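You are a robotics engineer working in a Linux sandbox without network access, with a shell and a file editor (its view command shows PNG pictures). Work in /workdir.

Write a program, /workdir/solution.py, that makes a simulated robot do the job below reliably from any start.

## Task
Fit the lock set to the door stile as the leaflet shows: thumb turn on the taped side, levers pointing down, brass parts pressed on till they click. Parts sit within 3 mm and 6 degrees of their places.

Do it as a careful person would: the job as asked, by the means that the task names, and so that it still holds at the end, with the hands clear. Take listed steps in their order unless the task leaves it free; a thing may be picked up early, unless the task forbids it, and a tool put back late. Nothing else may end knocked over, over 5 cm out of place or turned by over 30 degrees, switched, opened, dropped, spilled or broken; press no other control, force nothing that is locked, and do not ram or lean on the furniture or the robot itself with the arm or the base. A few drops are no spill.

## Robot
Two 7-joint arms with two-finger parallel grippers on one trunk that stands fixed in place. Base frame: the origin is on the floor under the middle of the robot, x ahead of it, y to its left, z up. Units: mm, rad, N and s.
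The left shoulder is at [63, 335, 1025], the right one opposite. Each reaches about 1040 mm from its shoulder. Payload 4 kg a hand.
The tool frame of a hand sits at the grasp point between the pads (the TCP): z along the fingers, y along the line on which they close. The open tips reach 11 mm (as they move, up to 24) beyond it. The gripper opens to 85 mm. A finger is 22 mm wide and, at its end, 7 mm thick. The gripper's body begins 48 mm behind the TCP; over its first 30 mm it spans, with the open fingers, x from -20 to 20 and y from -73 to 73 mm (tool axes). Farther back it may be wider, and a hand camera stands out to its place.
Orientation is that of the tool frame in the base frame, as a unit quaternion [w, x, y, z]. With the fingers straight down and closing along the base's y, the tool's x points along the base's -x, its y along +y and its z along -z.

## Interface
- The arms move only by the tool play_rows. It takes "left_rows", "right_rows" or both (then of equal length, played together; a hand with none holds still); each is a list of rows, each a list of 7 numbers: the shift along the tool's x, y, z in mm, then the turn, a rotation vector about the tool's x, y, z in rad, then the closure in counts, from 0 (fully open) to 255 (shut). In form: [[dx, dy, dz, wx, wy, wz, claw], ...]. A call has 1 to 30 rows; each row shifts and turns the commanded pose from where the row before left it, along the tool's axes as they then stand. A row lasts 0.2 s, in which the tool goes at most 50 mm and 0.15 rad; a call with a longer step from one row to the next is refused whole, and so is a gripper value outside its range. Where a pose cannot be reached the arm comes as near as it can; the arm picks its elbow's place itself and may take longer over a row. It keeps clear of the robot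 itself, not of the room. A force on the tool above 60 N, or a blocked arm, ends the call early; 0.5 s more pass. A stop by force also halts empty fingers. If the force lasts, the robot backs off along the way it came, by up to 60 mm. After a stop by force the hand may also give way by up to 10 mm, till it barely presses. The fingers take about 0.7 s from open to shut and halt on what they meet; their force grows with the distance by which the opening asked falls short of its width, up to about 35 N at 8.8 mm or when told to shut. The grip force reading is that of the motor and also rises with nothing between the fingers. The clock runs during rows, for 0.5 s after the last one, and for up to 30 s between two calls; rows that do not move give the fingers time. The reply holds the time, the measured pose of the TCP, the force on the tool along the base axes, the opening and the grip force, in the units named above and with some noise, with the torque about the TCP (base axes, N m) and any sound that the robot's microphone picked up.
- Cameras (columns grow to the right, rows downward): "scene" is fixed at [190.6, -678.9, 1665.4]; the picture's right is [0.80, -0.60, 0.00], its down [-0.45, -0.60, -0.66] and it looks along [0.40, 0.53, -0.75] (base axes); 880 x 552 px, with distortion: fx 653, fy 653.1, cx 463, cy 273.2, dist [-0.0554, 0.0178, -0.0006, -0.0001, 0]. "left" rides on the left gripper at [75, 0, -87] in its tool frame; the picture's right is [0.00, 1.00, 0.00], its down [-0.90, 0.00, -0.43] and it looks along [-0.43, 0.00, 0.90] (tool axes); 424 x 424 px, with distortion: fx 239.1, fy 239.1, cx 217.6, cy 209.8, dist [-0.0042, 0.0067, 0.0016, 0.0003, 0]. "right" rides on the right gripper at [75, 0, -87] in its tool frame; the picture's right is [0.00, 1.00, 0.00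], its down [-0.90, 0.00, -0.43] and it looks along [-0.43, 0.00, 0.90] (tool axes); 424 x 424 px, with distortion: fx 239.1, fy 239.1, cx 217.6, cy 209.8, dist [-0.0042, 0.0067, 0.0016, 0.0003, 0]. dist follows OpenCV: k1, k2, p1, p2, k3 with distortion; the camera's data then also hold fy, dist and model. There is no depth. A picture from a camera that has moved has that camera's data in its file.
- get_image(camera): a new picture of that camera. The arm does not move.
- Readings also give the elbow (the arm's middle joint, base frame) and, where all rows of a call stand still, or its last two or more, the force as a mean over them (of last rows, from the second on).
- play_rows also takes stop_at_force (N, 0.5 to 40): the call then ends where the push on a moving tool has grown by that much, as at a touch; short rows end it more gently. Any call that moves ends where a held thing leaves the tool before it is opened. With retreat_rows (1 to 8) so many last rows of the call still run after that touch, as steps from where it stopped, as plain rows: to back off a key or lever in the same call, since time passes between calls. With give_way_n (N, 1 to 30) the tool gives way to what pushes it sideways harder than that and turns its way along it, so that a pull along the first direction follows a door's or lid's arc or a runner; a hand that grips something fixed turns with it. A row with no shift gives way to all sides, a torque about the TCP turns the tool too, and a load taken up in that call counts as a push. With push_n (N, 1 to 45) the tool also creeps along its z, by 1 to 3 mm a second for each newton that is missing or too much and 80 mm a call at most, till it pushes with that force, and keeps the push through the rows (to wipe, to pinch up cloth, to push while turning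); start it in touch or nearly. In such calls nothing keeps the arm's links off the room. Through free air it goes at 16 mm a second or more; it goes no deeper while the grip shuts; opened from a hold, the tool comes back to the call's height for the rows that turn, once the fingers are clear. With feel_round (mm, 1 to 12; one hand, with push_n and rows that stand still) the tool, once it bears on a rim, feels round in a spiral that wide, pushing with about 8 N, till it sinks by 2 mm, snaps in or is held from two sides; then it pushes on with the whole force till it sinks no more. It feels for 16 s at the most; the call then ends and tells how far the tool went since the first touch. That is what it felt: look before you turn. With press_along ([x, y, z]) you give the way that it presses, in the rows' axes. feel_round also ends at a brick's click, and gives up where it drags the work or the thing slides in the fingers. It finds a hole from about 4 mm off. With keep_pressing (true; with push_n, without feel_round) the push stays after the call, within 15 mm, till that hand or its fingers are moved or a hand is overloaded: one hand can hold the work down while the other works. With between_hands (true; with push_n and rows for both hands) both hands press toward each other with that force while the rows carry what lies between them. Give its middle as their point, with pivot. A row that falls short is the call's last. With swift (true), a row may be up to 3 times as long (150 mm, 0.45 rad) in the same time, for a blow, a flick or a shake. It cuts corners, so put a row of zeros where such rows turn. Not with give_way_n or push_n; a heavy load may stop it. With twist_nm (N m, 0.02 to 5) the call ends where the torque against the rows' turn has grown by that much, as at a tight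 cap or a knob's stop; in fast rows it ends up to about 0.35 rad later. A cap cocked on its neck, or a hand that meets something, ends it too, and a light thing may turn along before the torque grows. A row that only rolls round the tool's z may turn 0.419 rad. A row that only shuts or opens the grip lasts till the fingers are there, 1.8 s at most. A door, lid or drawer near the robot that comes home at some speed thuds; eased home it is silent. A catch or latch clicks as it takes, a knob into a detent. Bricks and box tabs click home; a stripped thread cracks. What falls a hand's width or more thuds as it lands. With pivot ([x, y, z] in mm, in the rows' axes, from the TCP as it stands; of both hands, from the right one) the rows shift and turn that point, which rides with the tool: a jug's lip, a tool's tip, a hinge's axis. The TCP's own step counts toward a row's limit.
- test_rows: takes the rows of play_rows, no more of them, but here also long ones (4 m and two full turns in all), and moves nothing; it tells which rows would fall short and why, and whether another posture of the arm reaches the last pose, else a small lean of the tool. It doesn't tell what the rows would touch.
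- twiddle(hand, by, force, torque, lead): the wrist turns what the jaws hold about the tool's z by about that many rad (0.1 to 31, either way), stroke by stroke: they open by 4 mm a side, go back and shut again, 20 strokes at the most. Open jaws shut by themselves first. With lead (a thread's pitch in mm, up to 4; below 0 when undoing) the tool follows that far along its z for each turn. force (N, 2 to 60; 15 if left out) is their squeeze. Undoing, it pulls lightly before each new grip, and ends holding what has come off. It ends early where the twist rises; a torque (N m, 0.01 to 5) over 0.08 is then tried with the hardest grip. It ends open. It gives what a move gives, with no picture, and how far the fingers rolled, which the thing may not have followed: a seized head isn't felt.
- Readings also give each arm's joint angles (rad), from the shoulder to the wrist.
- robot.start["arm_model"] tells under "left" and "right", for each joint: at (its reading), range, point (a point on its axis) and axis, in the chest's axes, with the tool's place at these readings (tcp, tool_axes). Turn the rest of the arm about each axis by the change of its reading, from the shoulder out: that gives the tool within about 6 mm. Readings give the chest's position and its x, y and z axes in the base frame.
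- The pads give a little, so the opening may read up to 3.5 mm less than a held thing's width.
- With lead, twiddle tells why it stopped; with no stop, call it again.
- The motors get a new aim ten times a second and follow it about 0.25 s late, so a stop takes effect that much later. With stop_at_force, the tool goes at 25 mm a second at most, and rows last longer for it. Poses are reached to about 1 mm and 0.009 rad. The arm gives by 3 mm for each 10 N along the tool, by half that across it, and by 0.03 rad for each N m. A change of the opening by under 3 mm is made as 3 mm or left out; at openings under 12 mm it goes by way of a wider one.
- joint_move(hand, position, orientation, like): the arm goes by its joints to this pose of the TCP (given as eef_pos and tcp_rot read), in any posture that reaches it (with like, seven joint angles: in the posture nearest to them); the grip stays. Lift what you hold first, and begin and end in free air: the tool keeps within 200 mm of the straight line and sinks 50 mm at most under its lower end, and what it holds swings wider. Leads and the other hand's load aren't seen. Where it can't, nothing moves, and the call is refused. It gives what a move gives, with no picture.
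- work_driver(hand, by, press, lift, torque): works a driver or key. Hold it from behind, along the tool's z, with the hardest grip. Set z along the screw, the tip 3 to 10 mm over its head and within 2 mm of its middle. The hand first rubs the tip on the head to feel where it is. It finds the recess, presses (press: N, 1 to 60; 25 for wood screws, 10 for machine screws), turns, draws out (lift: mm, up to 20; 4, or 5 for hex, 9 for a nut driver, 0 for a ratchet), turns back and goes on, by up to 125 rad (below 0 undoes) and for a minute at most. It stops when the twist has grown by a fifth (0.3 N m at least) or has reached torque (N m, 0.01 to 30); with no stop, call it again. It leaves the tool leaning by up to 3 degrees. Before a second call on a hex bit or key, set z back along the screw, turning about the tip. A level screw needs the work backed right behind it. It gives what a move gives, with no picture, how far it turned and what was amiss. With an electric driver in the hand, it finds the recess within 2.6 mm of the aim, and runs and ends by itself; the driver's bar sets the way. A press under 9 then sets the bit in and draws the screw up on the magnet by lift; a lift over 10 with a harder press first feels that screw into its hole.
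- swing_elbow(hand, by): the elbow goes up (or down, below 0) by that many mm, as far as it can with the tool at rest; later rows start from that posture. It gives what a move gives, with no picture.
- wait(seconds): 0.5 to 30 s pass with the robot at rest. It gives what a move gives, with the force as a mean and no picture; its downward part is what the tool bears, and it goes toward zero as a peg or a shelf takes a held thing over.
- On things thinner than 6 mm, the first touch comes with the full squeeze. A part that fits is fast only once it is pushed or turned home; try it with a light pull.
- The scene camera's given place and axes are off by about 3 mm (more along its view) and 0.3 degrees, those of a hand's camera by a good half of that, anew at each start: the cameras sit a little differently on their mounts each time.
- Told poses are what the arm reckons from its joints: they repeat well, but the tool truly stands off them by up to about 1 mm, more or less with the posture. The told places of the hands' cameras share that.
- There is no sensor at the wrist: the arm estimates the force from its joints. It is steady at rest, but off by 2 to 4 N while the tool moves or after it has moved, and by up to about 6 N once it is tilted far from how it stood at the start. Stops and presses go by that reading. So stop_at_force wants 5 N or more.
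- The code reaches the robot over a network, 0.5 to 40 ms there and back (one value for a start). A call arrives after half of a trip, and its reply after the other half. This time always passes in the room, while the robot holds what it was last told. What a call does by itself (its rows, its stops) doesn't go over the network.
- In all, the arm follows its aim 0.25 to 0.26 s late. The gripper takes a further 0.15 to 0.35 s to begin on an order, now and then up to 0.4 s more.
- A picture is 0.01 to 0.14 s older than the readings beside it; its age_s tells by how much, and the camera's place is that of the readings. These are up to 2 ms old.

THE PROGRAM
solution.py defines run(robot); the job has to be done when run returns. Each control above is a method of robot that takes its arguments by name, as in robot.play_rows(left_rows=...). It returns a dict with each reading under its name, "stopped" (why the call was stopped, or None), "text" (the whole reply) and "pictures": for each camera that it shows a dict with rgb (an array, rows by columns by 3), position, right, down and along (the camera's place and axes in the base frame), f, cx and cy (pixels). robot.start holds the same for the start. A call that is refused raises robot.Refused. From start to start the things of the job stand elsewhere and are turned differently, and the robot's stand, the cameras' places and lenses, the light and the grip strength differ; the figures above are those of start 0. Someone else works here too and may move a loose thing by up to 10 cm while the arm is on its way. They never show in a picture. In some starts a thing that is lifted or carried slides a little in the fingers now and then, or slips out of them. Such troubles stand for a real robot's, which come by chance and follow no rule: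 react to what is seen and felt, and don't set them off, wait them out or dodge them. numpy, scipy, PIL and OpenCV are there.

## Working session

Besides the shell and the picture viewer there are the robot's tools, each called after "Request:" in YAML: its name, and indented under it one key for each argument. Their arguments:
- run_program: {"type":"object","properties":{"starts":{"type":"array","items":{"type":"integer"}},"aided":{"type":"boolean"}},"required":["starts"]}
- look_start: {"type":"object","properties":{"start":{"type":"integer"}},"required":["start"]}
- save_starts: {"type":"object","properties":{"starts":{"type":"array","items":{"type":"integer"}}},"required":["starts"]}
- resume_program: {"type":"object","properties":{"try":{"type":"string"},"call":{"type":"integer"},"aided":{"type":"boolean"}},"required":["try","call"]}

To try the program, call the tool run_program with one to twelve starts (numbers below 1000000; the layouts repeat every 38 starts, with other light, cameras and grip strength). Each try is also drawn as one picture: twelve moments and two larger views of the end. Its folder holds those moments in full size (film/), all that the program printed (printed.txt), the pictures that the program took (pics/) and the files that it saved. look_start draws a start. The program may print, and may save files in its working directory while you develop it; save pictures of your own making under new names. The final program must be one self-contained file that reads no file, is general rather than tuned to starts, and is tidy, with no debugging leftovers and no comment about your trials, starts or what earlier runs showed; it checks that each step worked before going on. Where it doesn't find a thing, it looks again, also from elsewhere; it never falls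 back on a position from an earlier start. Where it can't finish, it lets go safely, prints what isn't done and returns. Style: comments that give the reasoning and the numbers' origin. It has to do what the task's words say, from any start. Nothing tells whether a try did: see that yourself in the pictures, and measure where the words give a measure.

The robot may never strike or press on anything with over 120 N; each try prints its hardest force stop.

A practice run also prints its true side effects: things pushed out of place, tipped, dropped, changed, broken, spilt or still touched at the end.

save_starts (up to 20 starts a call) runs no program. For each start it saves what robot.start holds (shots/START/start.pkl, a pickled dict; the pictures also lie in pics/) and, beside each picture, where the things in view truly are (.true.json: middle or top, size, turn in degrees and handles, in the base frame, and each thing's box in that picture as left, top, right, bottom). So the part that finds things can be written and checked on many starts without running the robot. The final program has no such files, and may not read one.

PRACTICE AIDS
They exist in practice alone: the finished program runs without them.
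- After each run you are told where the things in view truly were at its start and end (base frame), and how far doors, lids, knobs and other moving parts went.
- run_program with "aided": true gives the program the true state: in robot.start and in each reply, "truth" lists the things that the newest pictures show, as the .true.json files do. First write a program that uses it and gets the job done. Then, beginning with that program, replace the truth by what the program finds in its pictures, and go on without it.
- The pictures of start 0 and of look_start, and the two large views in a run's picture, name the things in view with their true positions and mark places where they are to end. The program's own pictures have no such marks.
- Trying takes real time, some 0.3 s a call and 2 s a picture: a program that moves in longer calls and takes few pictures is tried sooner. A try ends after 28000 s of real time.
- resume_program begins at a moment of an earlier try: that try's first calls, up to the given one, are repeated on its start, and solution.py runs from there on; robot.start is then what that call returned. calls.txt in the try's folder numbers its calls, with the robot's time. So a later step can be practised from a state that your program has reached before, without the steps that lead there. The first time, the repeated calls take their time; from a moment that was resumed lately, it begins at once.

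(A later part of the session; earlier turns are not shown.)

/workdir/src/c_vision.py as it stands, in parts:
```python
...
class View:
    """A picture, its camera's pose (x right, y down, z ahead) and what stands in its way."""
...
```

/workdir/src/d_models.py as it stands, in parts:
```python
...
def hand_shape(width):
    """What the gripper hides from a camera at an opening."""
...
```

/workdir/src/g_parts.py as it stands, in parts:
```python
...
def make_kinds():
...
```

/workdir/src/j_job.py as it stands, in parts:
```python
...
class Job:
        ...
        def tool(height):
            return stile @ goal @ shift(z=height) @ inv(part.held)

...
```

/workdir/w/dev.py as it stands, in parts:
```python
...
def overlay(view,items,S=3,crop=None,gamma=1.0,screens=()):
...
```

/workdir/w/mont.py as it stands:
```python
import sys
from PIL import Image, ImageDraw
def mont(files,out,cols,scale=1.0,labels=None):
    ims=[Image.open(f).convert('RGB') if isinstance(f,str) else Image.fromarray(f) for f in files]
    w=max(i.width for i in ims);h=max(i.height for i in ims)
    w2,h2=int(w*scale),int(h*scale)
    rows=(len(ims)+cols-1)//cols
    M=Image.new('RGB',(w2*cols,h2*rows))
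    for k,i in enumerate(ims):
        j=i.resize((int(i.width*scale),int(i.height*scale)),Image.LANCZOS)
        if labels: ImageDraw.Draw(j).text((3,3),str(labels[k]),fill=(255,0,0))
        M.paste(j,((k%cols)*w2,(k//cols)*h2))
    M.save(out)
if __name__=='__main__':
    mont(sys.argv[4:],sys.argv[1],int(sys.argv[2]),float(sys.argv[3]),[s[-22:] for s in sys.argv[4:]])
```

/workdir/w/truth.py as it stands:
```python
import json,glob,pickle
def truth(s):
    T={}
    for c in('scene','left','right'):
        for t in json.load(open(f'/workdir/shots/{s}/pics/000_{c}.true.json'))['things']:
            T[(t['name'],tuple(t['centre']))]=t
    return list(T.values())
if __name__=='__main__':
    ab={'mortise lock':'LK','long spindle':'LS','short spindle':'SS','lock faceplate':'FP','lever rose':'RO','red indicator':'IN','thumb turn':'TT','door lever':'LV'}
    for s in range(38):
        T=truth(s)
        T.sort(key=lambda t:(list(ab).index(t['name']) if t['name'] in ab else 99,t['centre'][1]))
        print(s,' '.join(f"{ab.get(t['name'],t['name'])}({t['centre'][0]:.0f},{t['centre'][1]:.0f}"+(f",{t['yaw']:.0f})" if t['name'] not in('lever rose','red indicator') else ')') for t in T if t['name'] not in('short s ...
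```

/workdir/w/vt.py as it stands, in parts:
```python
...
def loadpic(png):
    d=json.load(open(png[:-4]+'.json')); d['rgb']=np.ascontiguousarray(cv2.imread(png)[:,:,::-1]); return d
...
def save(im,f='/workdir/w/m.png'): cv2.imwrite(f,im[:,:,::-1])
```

```bash
cd /workdir/runs && cut -c1-200 019_start5/log.txt | grep -v sight | sed -n 1,50p; tail -n +1 019_start0/calls.txt | sed -n 30,44p | cut -c1-250
```

```text
   1    10  travel -> left [ 585.  275. 1156.] q[-0.6  0.6 -1.1  1.1  0.4  1.5  0.4]
   4    16  travel -> right [ 587. -271. 1158.] q[ 0.   0.4  0.   1.1 -0.2  1.5  0.8]
   7    17 survey -> [620.3   0.1 919.1] [ 0.  -0.   0.1] leaflet [ 800.6 -315.5] lock[693.5 383.1] long spindle[ 648.2 -396.2] short spindle[ 591.2 -376.3] faceplate[ 705.  -415.3] indicator[474.1 18
   7    17 do ======== lock cpu 18
   7    17  pick 
   7    17   pick -> 1.0 left #11 z[ 0.5  0.3 -0.8]
   8    37   travel -> right [ 380. -390. 1150.] q[-1.4  0.2 -1.5  1.5  0.2  1.6  2.5]
   9    44   travel -> left [661. 361. 955.] q[-0.4  0.7 -1.   1.7  1.4  1.1 -1.6]
  11    44   refresh -> ('pic4', (array([693.4, 383.1, 740.4]), 33), [([694.0, 383.0, 799.0], -57.0, 0)])
  15    49   refresh -> ('pic5', (array([693.4, 383.4, 739.9]), 33), [([694.0, 383.0, 799.0], -57.0, 0)])
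  17    53   creep -> False left at [718.4 399.6 856.2] F[-1.   0.6  1.9] w22.0
  28    63   grasp -> width 9.9 F[1.6 0.1 0.1] off [ 0.2  0.  -0.4] [0.  0.2 0. ]
  32    68   regard -> pic6 w9.9 off [0.7 0.  0.6] [ 0.1  0.8 -0.1] [0.75, 0.76]
  32    68  pick -> left w10 #11
  32    68  insert left w10 #11
  33    70   travel -> left [ 649.    0. 1089.] q[ 0.2  0.7 -1.   1.1  1.2  1.3 -1.2]
  36    72   regard -> pic7 w9.9 off [ 0.6 -0.   0.7] [ 0.1  0.9 -0.1] [0.79, 0.81]
  36    72   stile_in -> pic7 [620.3   0.1 919.1] [ 0.  -0.   0.1] 0.0
  39    74   regard -> pic8 w9.9 off [ 4.2 -0.  -1.1] [ 0.  -8.9 -0.1] [0.56, 0.65]
  39    74   stile_in -> pic8 [619.3   1.1 920.8] [ 0. -0.  0.] 0.78
  45    80   tare -> [-0.9 -2.9 -2.4] [-0.2  0.1 89.9] [0.  0.1 0.2] F[0. 0. 0.] w9.9
  46    82   creep -> True [-0.6  0.2 75.9] [-0.2  0.1  0. ] F[ 0.3 -0.4  0.3] w9.9
  47    83   creep -> True [-0.7  0.  75.9] [-0. -0. -0.] F[ 0.2  1.3 -0.6] w9.9
  48   100    # ["left joints allow a turn about the tool's z of: [4.538, -1.571]", 'the left tool went since the first touch: [0.1, -0.6, -0.6]']
  48   100   press -> 8 {'feel_round': 3} [-0.8 -0.  75.2] [-0.6 -0.3 -1.1] F[0.8 0.4 4.6] w9.9
  49   101   creep -> True [-1.2 -0.1 74.9] [-0.3 -0.5 -0.9] F[1.2 0.9 2.2] w9.9
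  50   118    # ["left joints allow a turn about the tool's z of: [4.538, -1.571]", 'the left tool went since the first touch: [0.1, -1.4, -0.1]']
  50   118   press -> 8 {'feel_round': 3} [-1.6 -2.2 75.1] [0.7 0.4 1.6] F[-3.5  4.8  4.3] w9.9
  51   119   creep -> True [-2.4 -2.7 74.8] [0.8 0.1 1.3] F[-2.   4.   3.8] w9.9
  52   136    # ["left joints allow a turn about the tool's z of: [4.538, -1.571]", 'the left tool went since the first touch: [-0.2, 0.4, -0.3]']
  52   136   press -> 8 {'feel_round': 3} [-2.4 -2.1 74.2] [ 0.6 -0.3  2.1] F[4.9 2.6 2.3] w10.5
  53   137   creep -> True [-3.7 -2.2 73.8] [ 0.7 -0.7  1.7] F[ 2.4  2.7 -0.1] w10.5
  54   152    # ["left joints allow a turn about the tool's z of: [4.538, -1.571]", 'the left tool went since the first touch: [-9.8, -0.1, -3.5]']
  54   152   press -> 8 {'feel_round': 3} [-13.5  -2.3  70.2] [ 0.3 -0.2  1. ] F[3.  4.8 4.4] w9.9
  55   153   creep -> True [-14.5  -2.   70.3] [0.6 0.2 0.7] F[0.1 4.7 2. ] w9.9
  56   170    # ["left joints allow a turn about the tool's z of: [4.538, -1.571]", 'the left tool went since the first touch: [-1.2, -0.1, -1.0]']
  56   170   press -> 8 {'feel_round': 3} [-15.8  -1.7  69. ] [ 0.3 -0.2 -0.9] F[-3.1  5.4  4.7] w9.9
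  56   170  PRINT lock: it doesn't go in
  56   170  recover 
  58   172  insert left w10 #11
  59   173   travel -> left [ 647.    0. 1085.] q[ 0.3  0.6 -0.7  1.4  1.1  1.  -1.3]
  62   175   regard -> pic9 w9.9 off [ 2. -0. -5.] [ 0.1  6.3 -0.2] [0.5, 0.78]
  62   175   stile_in -> pic9 [620.3   0.1 919.1] [ 0.  -0.   0.1] 0.0
  65   178   regard -> pic10 w9.9 off [ 1.4 -0.  -3.4] [ 0.1  6.  -0.2] [0.75, 0.78]
  65   178   stile_in -> pic10 [619.4   0.8 920. ] [ 0. -0. -0.] 0.73
  75   188   tare -> [ 0.8 -1.  -4.8] [-0.2  0.6 89.5] [-0.1 -0.2 -0.2] F[0. 0. 0.] w9.9
  76   189   creep -> True [-0.  -0.2 78.6] [ 0.  -0.2 -0.1] F[ 0.9 -0.6  1.4] w9.9
  77   190   creep -> True [-0.2 -0.2 78.5] [ 0.  -0.3 -0.1] F[-0.5 -0.8  2.6] w9.9
  78   208    # ["left joints allow a turn about the tool's z of: [4.189, -3.142]", 'the left tool went since the first touch: [0.8, -1.0, -0.5]']
  78   208   press -> 8 {'feel_round': 3} [ 0.4 -0.8 78.3] [-0.  -0.3 -0.9] F[-0.9 -0.3  7. ] w9.9
30 90.4 s play_rows
31 91.4 s play_rows
32 91.4 s get_image
33 93.0 s play_rows
34 95.9 s play_rows
35 96.7 s play_rows
36 98.0 s play_rows
37 99.0 s play_rows
38 100.5 s play_rows
39 102.6 s play_rows
40 103.6 s play_rows
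41 103.6 s get_image
42 105.1 s joint_move
43 106.0 s play_rows
44 107.2 s play_rows
```

```bash
cd /workdir/w && cat >> dev.py <<'EOF'
KINDS=make_kinds()
class Log:
    """views of a logged run: Log('019',1)[6] -> View with .d (logged state)"""
    def __init__(s,run,st):
        s.dir=f'/workdir/runs/{run}_start{st}'; s.d=pickle.load(open(s.dir+'/views.pkl','rb'))
        fs={h:sorted(glob.glob(f'{s.dir}/pics/*_{h}.png')) for h in('left','right')}
        for d in s.d: d['file']=fs[d['arm']].pop(0) if fs[d['arm']] else None
    def __len__(s): return len(s.d)
    def __getitem__(s,i):
        d=s.d[i]; v=View(loadpic(d['file']),d['frame'],[(hand_shape(d['width']),d['tool'])]); v.d=d; v.tool=d['tool']; return v
def items(v):
    out=[]
    for n,at,held,place in v.d['parts']:
        T=at if at is not None else v.d['stile']@place if place is not None else v.tool@held if held is not None else None
        if T is not None: out.append((KINDS[n].model,T))
    return out
def tile(ims,cols,size=None):
    if size: ims=[cv2.resize(i,(size,size),interpolation=cv2.INTER_AREA) for i in ims]
    h=max(i.shape[0] for i in ims); w=max(i.shape[1] for i in ims)
    ims=[np.pad(i,((0,h-i.shape[0]),(0,w-i.shape[1]),(0,0))) for i in ims]
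    while len(ims)%cols: ims.append(ims[0]*0)
    save(np.vstack([np.hstack(ims[i:i+cols]) for i in range(0,len(ims),cols)]))
EOF
cat > lv.py <<'EOF'
# lv.py RUN size cols [o] start:idx,idx ...
from dev import *
run,size,cols=sys.argv[1],int(sys.argv[2]),int(sys.argv[3]); ov='o' in sys.argv; ims=[]
for a in sys.argv[4:]:
    if a=='o': continue
    st,idx=a.split(':'); lg=Log(run,st)
    for i in idx.split(','):
        v=lg[int(i)]; im=overlay(v,items(v) if ov else [],S=2); cv2.putText(im,f'{st}:{i}',(10,40),0,1.3,(255,0,255),3); ims.append(im)
tile(ims,cols,size)
EOF
python3 lv.py 019 600 3 o 1:6,8,12 5:6,7,8; grep -n -A12 "do =====" ../runs/019_start0/log.txt | grep -v sight | cut -c1-200 | head -30
```

```text
55:  24    71 do ======== lock cpu 24
56-  24    71  pick 
57-  24    71   pick -> 1.0 left #11 z[ 0.5  0.3 -0.8]
58-  25    78   travel -> right [ 380. -390. 1150.] q[-1.4  0.2 -1.5  1.5  0.2  1.6  2.5]
59-  26    86   travel -> left [506. 274. 956.] q[ 0.5  0.3  0.   2.1  0.9  0.7 -1.8]
62-  28    87   refresh -> ('pic9', (array([537.1, 297.7, 740.2]), 36), [([538.0, 296.0, 799.0], -54.0, 0)])
65-  32    91   refresh -> ('pic10', (array([537.4, 297.8, 739.8]), 36), [([538.0, 296.0, 799.0], -54.0, 0)])
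66-  34    96   creep -> False left at [561.6 315.4 856.4] F[ 0.1 -4.1 -3.4] w21.6
67-  37    99   grasp -> width 10.1 F[ 0.7 -4.4 -2.9] off [-0.1  0.  -0.4] [0.  0.1 0. ]
```

View /workdir/w/m.png

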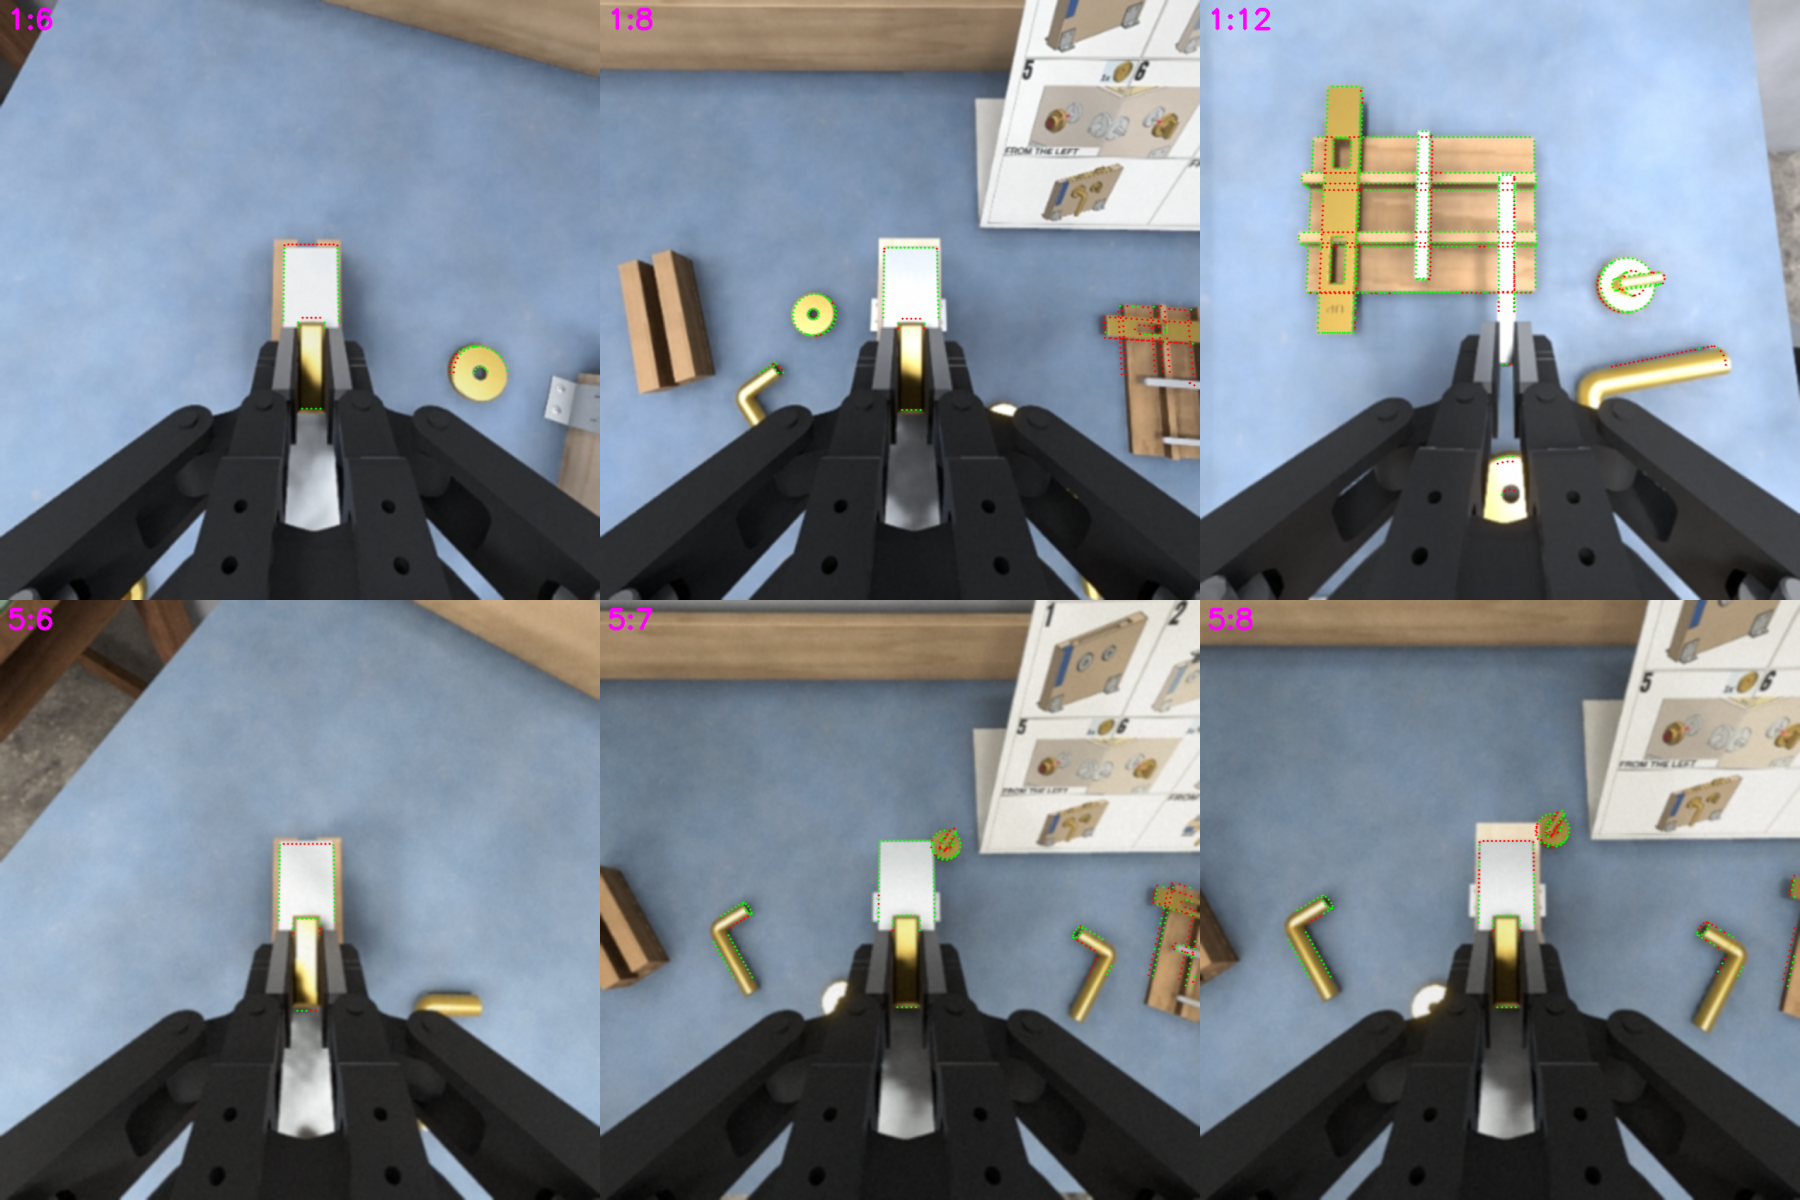

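```bash
cd /workdir; wc -l src/*.py w/*.py
```

```text
    76 src/a_geom.py
   274 src/c_vision.py
   130 src/d_models.py
   441 src/e_arm.py
   198 src/f_find.py
   155 src/g_parts.py
   162 src/h_bench.py
   139 src/i_plan.py
   330 src/j_job.py
    46 w/base.py
    25 w/cal1.py
    36 w/cal2.py
   115 w/dev.py
    22 w/e1.py
    31 w/e2.py
    45 w/e3.py
    51 w/e4.py
    47 w/e4b.py
    18 w/e5.py
    16 w/e6.py
    41 w/e7.py
     7 w/f1.py
     7 w/f2.py
    20 w/f3.py
     7 w/f4.py
    25 w/f5.py
    27 w/f6.py
     7 w/f7.py
    14 w/f8.py
    13 w/f9.py
    91 w/log.py
     9 w/lv.py
    45 w/mock.py
    15 w/mont.py
    47 w/p1.py
    15 w/p2.py
     9 w/pm.py
    16 w/rel.py
    24 w/st1.py
    31 w/st2.py
    20 w/stiles.py
    12 w/t.py
    13 w/truth.py
    45 w/vt.py
     9 w/wall.py
    38 w/x0.py
  2964 total
```

```bash
cd /workdir; cat src/a_geom.py src/c_vision.py
```

```text
import copy
import functools
import itertools
import re

import cv2
import numpy as np
from scipy import ndimage
from scipy.spatial.distance import cdist
from scipy.spatial.transform import Rotation

# ---------------------------------------------------------------------------
# Geometry.  A pose is a 4 x 4 matrix; lengths are in mm, angles in rad.
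# ---------------------------------------------------------------------------

X, Y, Z = np.eye(3)
DEG = np.pi / 180


def unit(v):
    v = np.asarray(v, float)
    return v / np.linalg.norm(v, axis=-1, keepdims=True)


def pose(at=(0, 0, 0), axes=None):
    T = np.eye(4)
    T[:3, 3] = at
    if axes is not None:
        T[:3, :3] = axes
    return T


def shift(x=0.0, y=0.0, z=0.0):
    return pose((x, y, z))


def turn(axis, angle=1.0):
    return pose(axes=Rotation.from_rotvec(np.asarray(axis, float) * angle).as_matrix())


def aim(at, z, x):
    """The pose at `at` whose z axis is `z` and whose x axis lies nearest to `x`."""
    z = unit(z)
    x = unit(x - z * np.dot(x, z))
    return pose(at, np.column_stack([x, np.cross(z, x), z]))


def inv(T):
    return pose(-T[:3, :3].T @ T[:3, 3], T[:3, :3].T)


def apply(T, points):
    return np.asarray(points, float) @ T[:3, :3].T + T[:3, 3]


def rotvec(T):
    return Rotation.from_matrix(T[:3, :3]).as_rotvec()


def yaw_of(T):
    return np.arctan2(T[1, 0], T[0, 0])


def gap(A, B):
    """Distance and angle between two poses."""
    D = inv(A) @ B
    return np.linalg.norm(D[:3, 3]), np.linalg.norm(rotvec(D))


def blend(A, B, share):
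    """The pose that lies `share` of the way from A to B."""
    T = A @ turn(rotvec(inv(A) @ B), share)
    T[:3, 3] += share * (B[:3, 3] - A[:3, 3])
    return T


# ---------------------------------------------------------------------------
# Seeing.  Things are modelled as boxes, rods and lines drawn on them; a pose is
# measured by drawing the model's visible edges onto the edges in the pictures.
# ---------------------------------------------------------------------------

SKIN = 0.15  # solids are shrunk by this in sight tests, so that they don't hide their own edges


def line(a, b, step):
    """Points and tangents along a straight edge; its corners, which blur, are left out."""
    a, b = np.asarray(a, float), np.asarray(b, float)
    n = max(1, int(np.linalg.norm(b - a) / step))
    share = (np.arange(n) + 1.0) / (n + 1)
    return a + share[:, None] * (b - a), np.tile(unit(b - a), (n, 1))


def circle(frame, radius, step):
    """Points and tangents round the z axis of `frame`."""
    t = np.linspace(0, 2 * np.pi, max(12, int(2 * np.pi * radius / step)), endpoint=False)
    out = np.column_stack([np.cos(t), np.sin(t), 0 * t])
    return apply(frame, radius * out), np.cross(Z, out) @ frame[:3, :3].T


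def slab(origin, way, low, high):
    """The stretch of each ray origin + t * way that lies between two parallel planes."""
    way = np.where(np.abs(way) < 1e-9, 1e-9, way)
    a, b = (low - origin) / way, (high - origin) / way
    return np.minimum(a, b), np.maximum(a, b)


class Box:
    def __init__(self, xs, ys, zs, frame=None, drawn=True):
        self.low, self.high = np.sort(np.array([xs, ys, zs], float), axis=1).T
        self.frame = np.eye(4) if frame is None else frame
        self.drawn = drawn

    def edges(self, eye, step):
        corner = np.array([self.low, self.high])
        for i, j, k in ((0, 1, 2), (1, 2, 0), (2, 0, 1)):
            for m, n in ((0, 0), (0, 1), (1, 0), (1, 1)):
                ends = corner.copy()
                ends[:, j], ends[:, k] = corner[m, j], corner[n, k]
                yield line(*apply(self.frame, ends), step)

    def hides(self, eye, points, grow):
        eye, points = apply(inv(self.frame), eye), apply(inv(self.frame), points)
        near, far = slab(eye, points - eye, self.low - grow, self.high + grow)
        return np.maximum(near.max(-1), 0) < np.minimum(far.min(-1), 1)


class Rod:
    """A cylinder from a to b; `rims` tells which of its ends (0, 1) are sharp edges."""

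    def __init__(self, a, b, radius, rims=(0, 1), drawn=True):
        way = np.subtract(b, a, dtype=float)
        self.frame = aim(a, way, np.eye(3)[np.argmin(np.abs(way))])
        self.length, self.radius, self.rims, self.drawn = np.linalg.norm(way), radius, rims, drawn
        self.low, self.high = np.array([(-radius, -radius, 0), (radius, radius, self.length)])

    def edges(self, eye, step):
        for end in self.rims:
            yield circle(self.frame @ shift(z=end * self.length), self.radius, step)
        x, y, _ = apply(inv(self.frame), eye)
        if np.hypot(x, y) > self.radius:
            for side in (-1, 1):
                t = np.arctan2(y, x) + side * np.arccos(self.radius / np.hypot(x, y))
                foot = self.radius * np.array([np.cos(t), np.sin(t), 0])
                yield line(*apply(self.frame, [foot, foot + self.length * Z]), step)

    def hides(self, eye, points, grow):
        eye, points = apply(inv(self.frame), eye), apply(inv(self.frame), points)
        way = points - eye
        a = np.maximum((way[..., :2] ** 2).sum(-1), 1e-9)
        b = way[..., :2] @ eye[:2]
        root = np.sqrt(np.maximum(b * b - a * (eye[:2] @ eye[:2] - (self.radius + grow) ** 2), 0))
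        near, far = slab(eye[2], way[..., 2], -grow, self.length + grow)
        near, far = np.maximum(near, (-b - root) / a), np.minimum(far, (-b + root) / a)
        return np.maximum(near, 0) < np.minimum(far, 1)


class Mark:
    """Edges without a body: the rim of a hole, the border of a tape."""

    drawn = True

    def hides(self, eye, points, grow):
        return np.zeros(points.shape[:-1], bool)


class Ring(Mark):
    def __init__(self, at, axis, radius):
        self.frame, self.radius = aim(at, axis, np.eye(3)[np.argmin(np.abs(axis))]), radius

    def edges(self, eye, step):
        yield circle(self.frame, self.radius, step)


class Path(Mark):
    def __init__(self, *corners):
        self.corners, self.frame = corners, np.eye(4)

    def edges(self, eye, step):
        for a, b in zip(self.corners, self.corners[1:]):
            yield line(*apply(self.frame, [a, b]), step)


def posed(model, T):
    """A copy of a model, moved by T within its frame."""
    model = [copy.copy(solid) for solid in model]
    for solid in model:
        solid.frame = T @ solid.frame
    return model


def window(xs, ys, z):
    """A level rectangle."""
    return Path(*[(xs[i], ys[j], z) for i, j in ((0, 0), (1, 0), (1, 1), (0, 1), (0, 0))])


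def hidden(model, T, eye, points, grow=-SKIN):
    """Which of the points the model at pose T hides from the eye."""
    eye, points = apply(inv(T), eye), apply(inv(T), points)
    return np.any([solid.hides(eye, points, grow) for solid in model], axis=0)


class View:
    """A picture, its camera's pose (x right, y down, z ahead) and what stands in its way."""

    def __init__(self, picture, frame=None, screens=()):
        told = aim(picture["position"], picture["along"], np.array(picture["right"], float))
        self.frame = told if frame is None else frame
        self.eye = self.frame[:3, 3]
        self.focal = np.array([picture["f"], picture.get("fy", picture["f"])])
        self.centre = np.array([picture["cx"], picture["cy"]])
        self.lens = np.array(picture.get("dist", np.zeros(5)), float)
        self.rgb = cv2.GaussianBlur(np.asarray(picture["rgb"], np.float32), (0, 0), 0.6)
        self.screens = list(screens)

    def project(self, points):
        """Pixels of base-frame points; what lies behind or far beside the camera lands outside."""
        q = apply(inv(self.frame), points)
        depth = np.maximum(q[..., 2], 1e-3)
        x, y = np.clip(q[..., 0] / depth, -2, 2), np.clip(q[..., 1] / depth, -2, 2)
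        k1, k2, p1, p2, k3 = self.lens
        r = x * x + y * y
        bulge = 1 + r * (k1 + r * (k2 + r * k3))
        u = x * bulge + 2 * p1 * x * y + p2 * (r + 2 * x * x)
        v = y * bulge + 2 * p2 * x * y + p1 * (r + 2 * y * y)
        return np.stack([u, v], -1) * self.focal + self.centre

    def colours(self, pixels):
        pixels = np.asarray(pixels, np.float32)
        return cv2.remap(self.rgb, pixels[..., 0], pixels[..., 1], cv2.INTER_LINEAR,
                         borderMode=cv2.BORDER_REPLICATE)

    def sees(self, points, screens=()):
        pixels = self.project(points)
        seen = np.all((pixels > 3) & (pixels < np.array(self.rgb.shape[1::-1]) - 4), axis=-1)
        for model, T in self.screens + list(screens):
            seen &= ~hidden(model, T, self.eye, points, grow=0.8)
        return seen


def outline(view, model, T, screens=(), spacing=3.0):
    """Points (about `spacing` px apart) and tangents on the edges of a model that a view shows."""
    eye = apply(inv(T), view.eye)
    step = spacing * np.linalg.norm(eye) / view.focal[0]
    drawn = [edge for solid in model if solid.drawn for edge in solid.edges(eye, step)]
    points = apply(T, np.vstack([edge[0] for edge in drawn]))
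    tangents = np.vstack([edge[1] for edge in drawn]) @ T[:3, :3].T
    keep = view.sees(points, screens) & ~hidden(model, T, view.eye, points)
    # An edge seen nearly end on has no direction in the picture.
    keep &= np.abs((unit(points - view.eye) * tangents).sum(1)) < 0.97
    return points[keep], tangents[keep]


def clearness(contrast):
    """0 to 1.  A contrast of 0.1 is a plain edge, 0.03 is about the grain of a dim picture."""
    return contrast ** 2 / (contrast ** 2 + 0.1 ** 2)


def scan(model, T, views, changes, screens=()):
    """Of the poses T @ change, the one whose outline lies best on the edges in the views."""
    changes, total = np.array(changes), np.zeros(len(changes))
    for view in views:
        points, tangents = outline(view, model, T, screens, spacing=4.0)
        if not len(points):
            continue
        moved = T @ changes @ inv(T)
        for first in range(0, len(moved), 500):
            R, t = moved[first:first + 500, :3, :3], moved[first:first + 500, None, :3, 3]
            at = points @ R.transpose(0, 2, 1) + t
            pixels = view.project(at)
            along = unit(view.project(at + 0.1 * tangents @ R.transpose(0, 2, 1)) - pixels + 1e-9)
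            across = along[..., ::-1] * (1, -1)
            a, b = view.colours(pixels + across), view.colours(pixels - across)
            contrast = np.linalg.norm(a - b, axis=-1) / ((a + b).mean(-1) + 60)
            total[first:first + 500] += clearness(contrast).sum(1)
    return T @ changes[total.argmax()]


def spread(x=0.0, y=0.0, z=0.0, step=1.0, turns=(np.eye(4),)):
    """Changes for `scan`: a grid of shifts up to x, y, z either way, each with all the turns."""
    xs, ys, zs = [step * np.arange(-round(r / step), round(r / step) + 1) for r in (x, y, z)]
    changes = np.tile(np.array(turns)[:, None], (1, len(xs) * len(ys) * len(zs), 1, 1))
    changes[..., :3, 3] += np.stack(np.meshgrid(xs, ys, zs), -1).reshape(-1, 3)
    return changes.reshape(-1, 4, 4)


class Trace:
    """A model's visible edge points in one view, with the picture's contrast across each."""

    PITCH = 0.5  # px between the samples across an edge

    def __init__(self, view, model, T, reach, screens=()):
        points, tangents = outline(view, model, T, screens)
        self.view, self.local, self.count = view, apply(inv(T), points), len(points)
        if not self.count:
            return
        self.pixels = view.project(points)
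        along = unit(view.project(points + 0.1 * tangents) - self.pixels)
        self.normals = along[:, ::-1] * (1, -1)
        across = np.arange(-reach - 1, reach + 1.01, self.PITCH)
        rows = self.pixels[:, None] + across[:, None] * self.normals[:, None]
        profile = np.mean([view.colours(rows + k * along[:, None]) for k in (-1, 0, 1)], axis=0)
        # Contrast: the change of colour per pixel as a share of the brightness round the edge.
        level = profile.mean((1, 2))[:, None] + 30
        contrast = np.linalg.norm(profile[:, 2:] - profile[:, :-2], axis=2) / level
        before, here, after = contrast[:, :-2], contrast[:, 1:-1], contrast[:, 2:]
        peak = (here >= before) & (here > after)
        self.contrast = np.where(peak, here, 0)
        bend = np.where(peak, before - 2 * here + after, -1)
        self.offsets = across[2:-2] + self.PITCH * np.where(peak, (before - after) / (2 * bend), 0)

    def match(self, T, width):
        """Per point: px to the best edge within about `width`, a weight, and px per mm of shift."""
        points = apply(T, self.local)
        pixels = self.view.project(points)
        misses = self.offsets - ((pixels - self.pixels) * self.normals).sum(1)[:, None]
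        merit = clearness(self.contrast) * np.exp(-0.5 * (misses / width) ** 2)
        best = np.arange(self.count), merit.argmax(1)
        slopes = [((self.view.project(points + 0.1 * e) - pixels) * self.normals).sum(1) / 0.1 for e in (X, Y, Z)]
        return misses[best], merit[best], np.column_stack(slopes)


def fit(model, T, views, slack, reach=6.0, screens=()):
    """Refine the pose T of a model on the views.

    `slack` holds how far the pose may be off, along and about its own axes (mm, degrees), and
    `reach` how far (px) from the drawn edges the real ones are sought.  Returns the pose and the
    share of the model's visible outline that lies on an edge.
    """
    start, stiffness = T, 1 / np.maximum(np.multiply(slack, [1, 1, 1, DEG, DEG, DEG]), 1e-6) ** 2
    widths = [w for w in (12.0, 8.0, 5.0, 3.0, 2.0, 1.3) if w < reach] + [0.8, 0.6]
    for width in widths:
        traces = [Trace(view, model, T, np.ceil(2 * width + 1), screens) for view in views]
        traces = [trace for trace in traces if trace.count]
        if sum(trace.count for trace in traces) < 12:
            return start, 0.0
        for _ in range(4):
            off = inv(start) @ T
            H, g = np.diag(stiffness), -stiffness * np.r_[off[:3, 3], rotvec(off)]
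            for trace in traces:
                miss, weight, slopes = trace.match(T, width)
                slopes = slopes @ T[:3, :3]
                J = np.hstack([slopes, np.cross(trace.local, slopes)])
                # Neighbouring points share their errors, so each counts as if 1.5 widths unsure.
                weight = weight / (1.5 * width) ** 2
                H, g = H + J.T @ (weight[:, None] * J), g + J.T @ (weight * miss)
            step = np.linalg.solve(H, g)
            T = T @ shift(*step[:3]) @ turn(step[3:])
    return T, float(np.concatenate([trace.match(T, 0.8)[1] for trace in traces]).mean())
```

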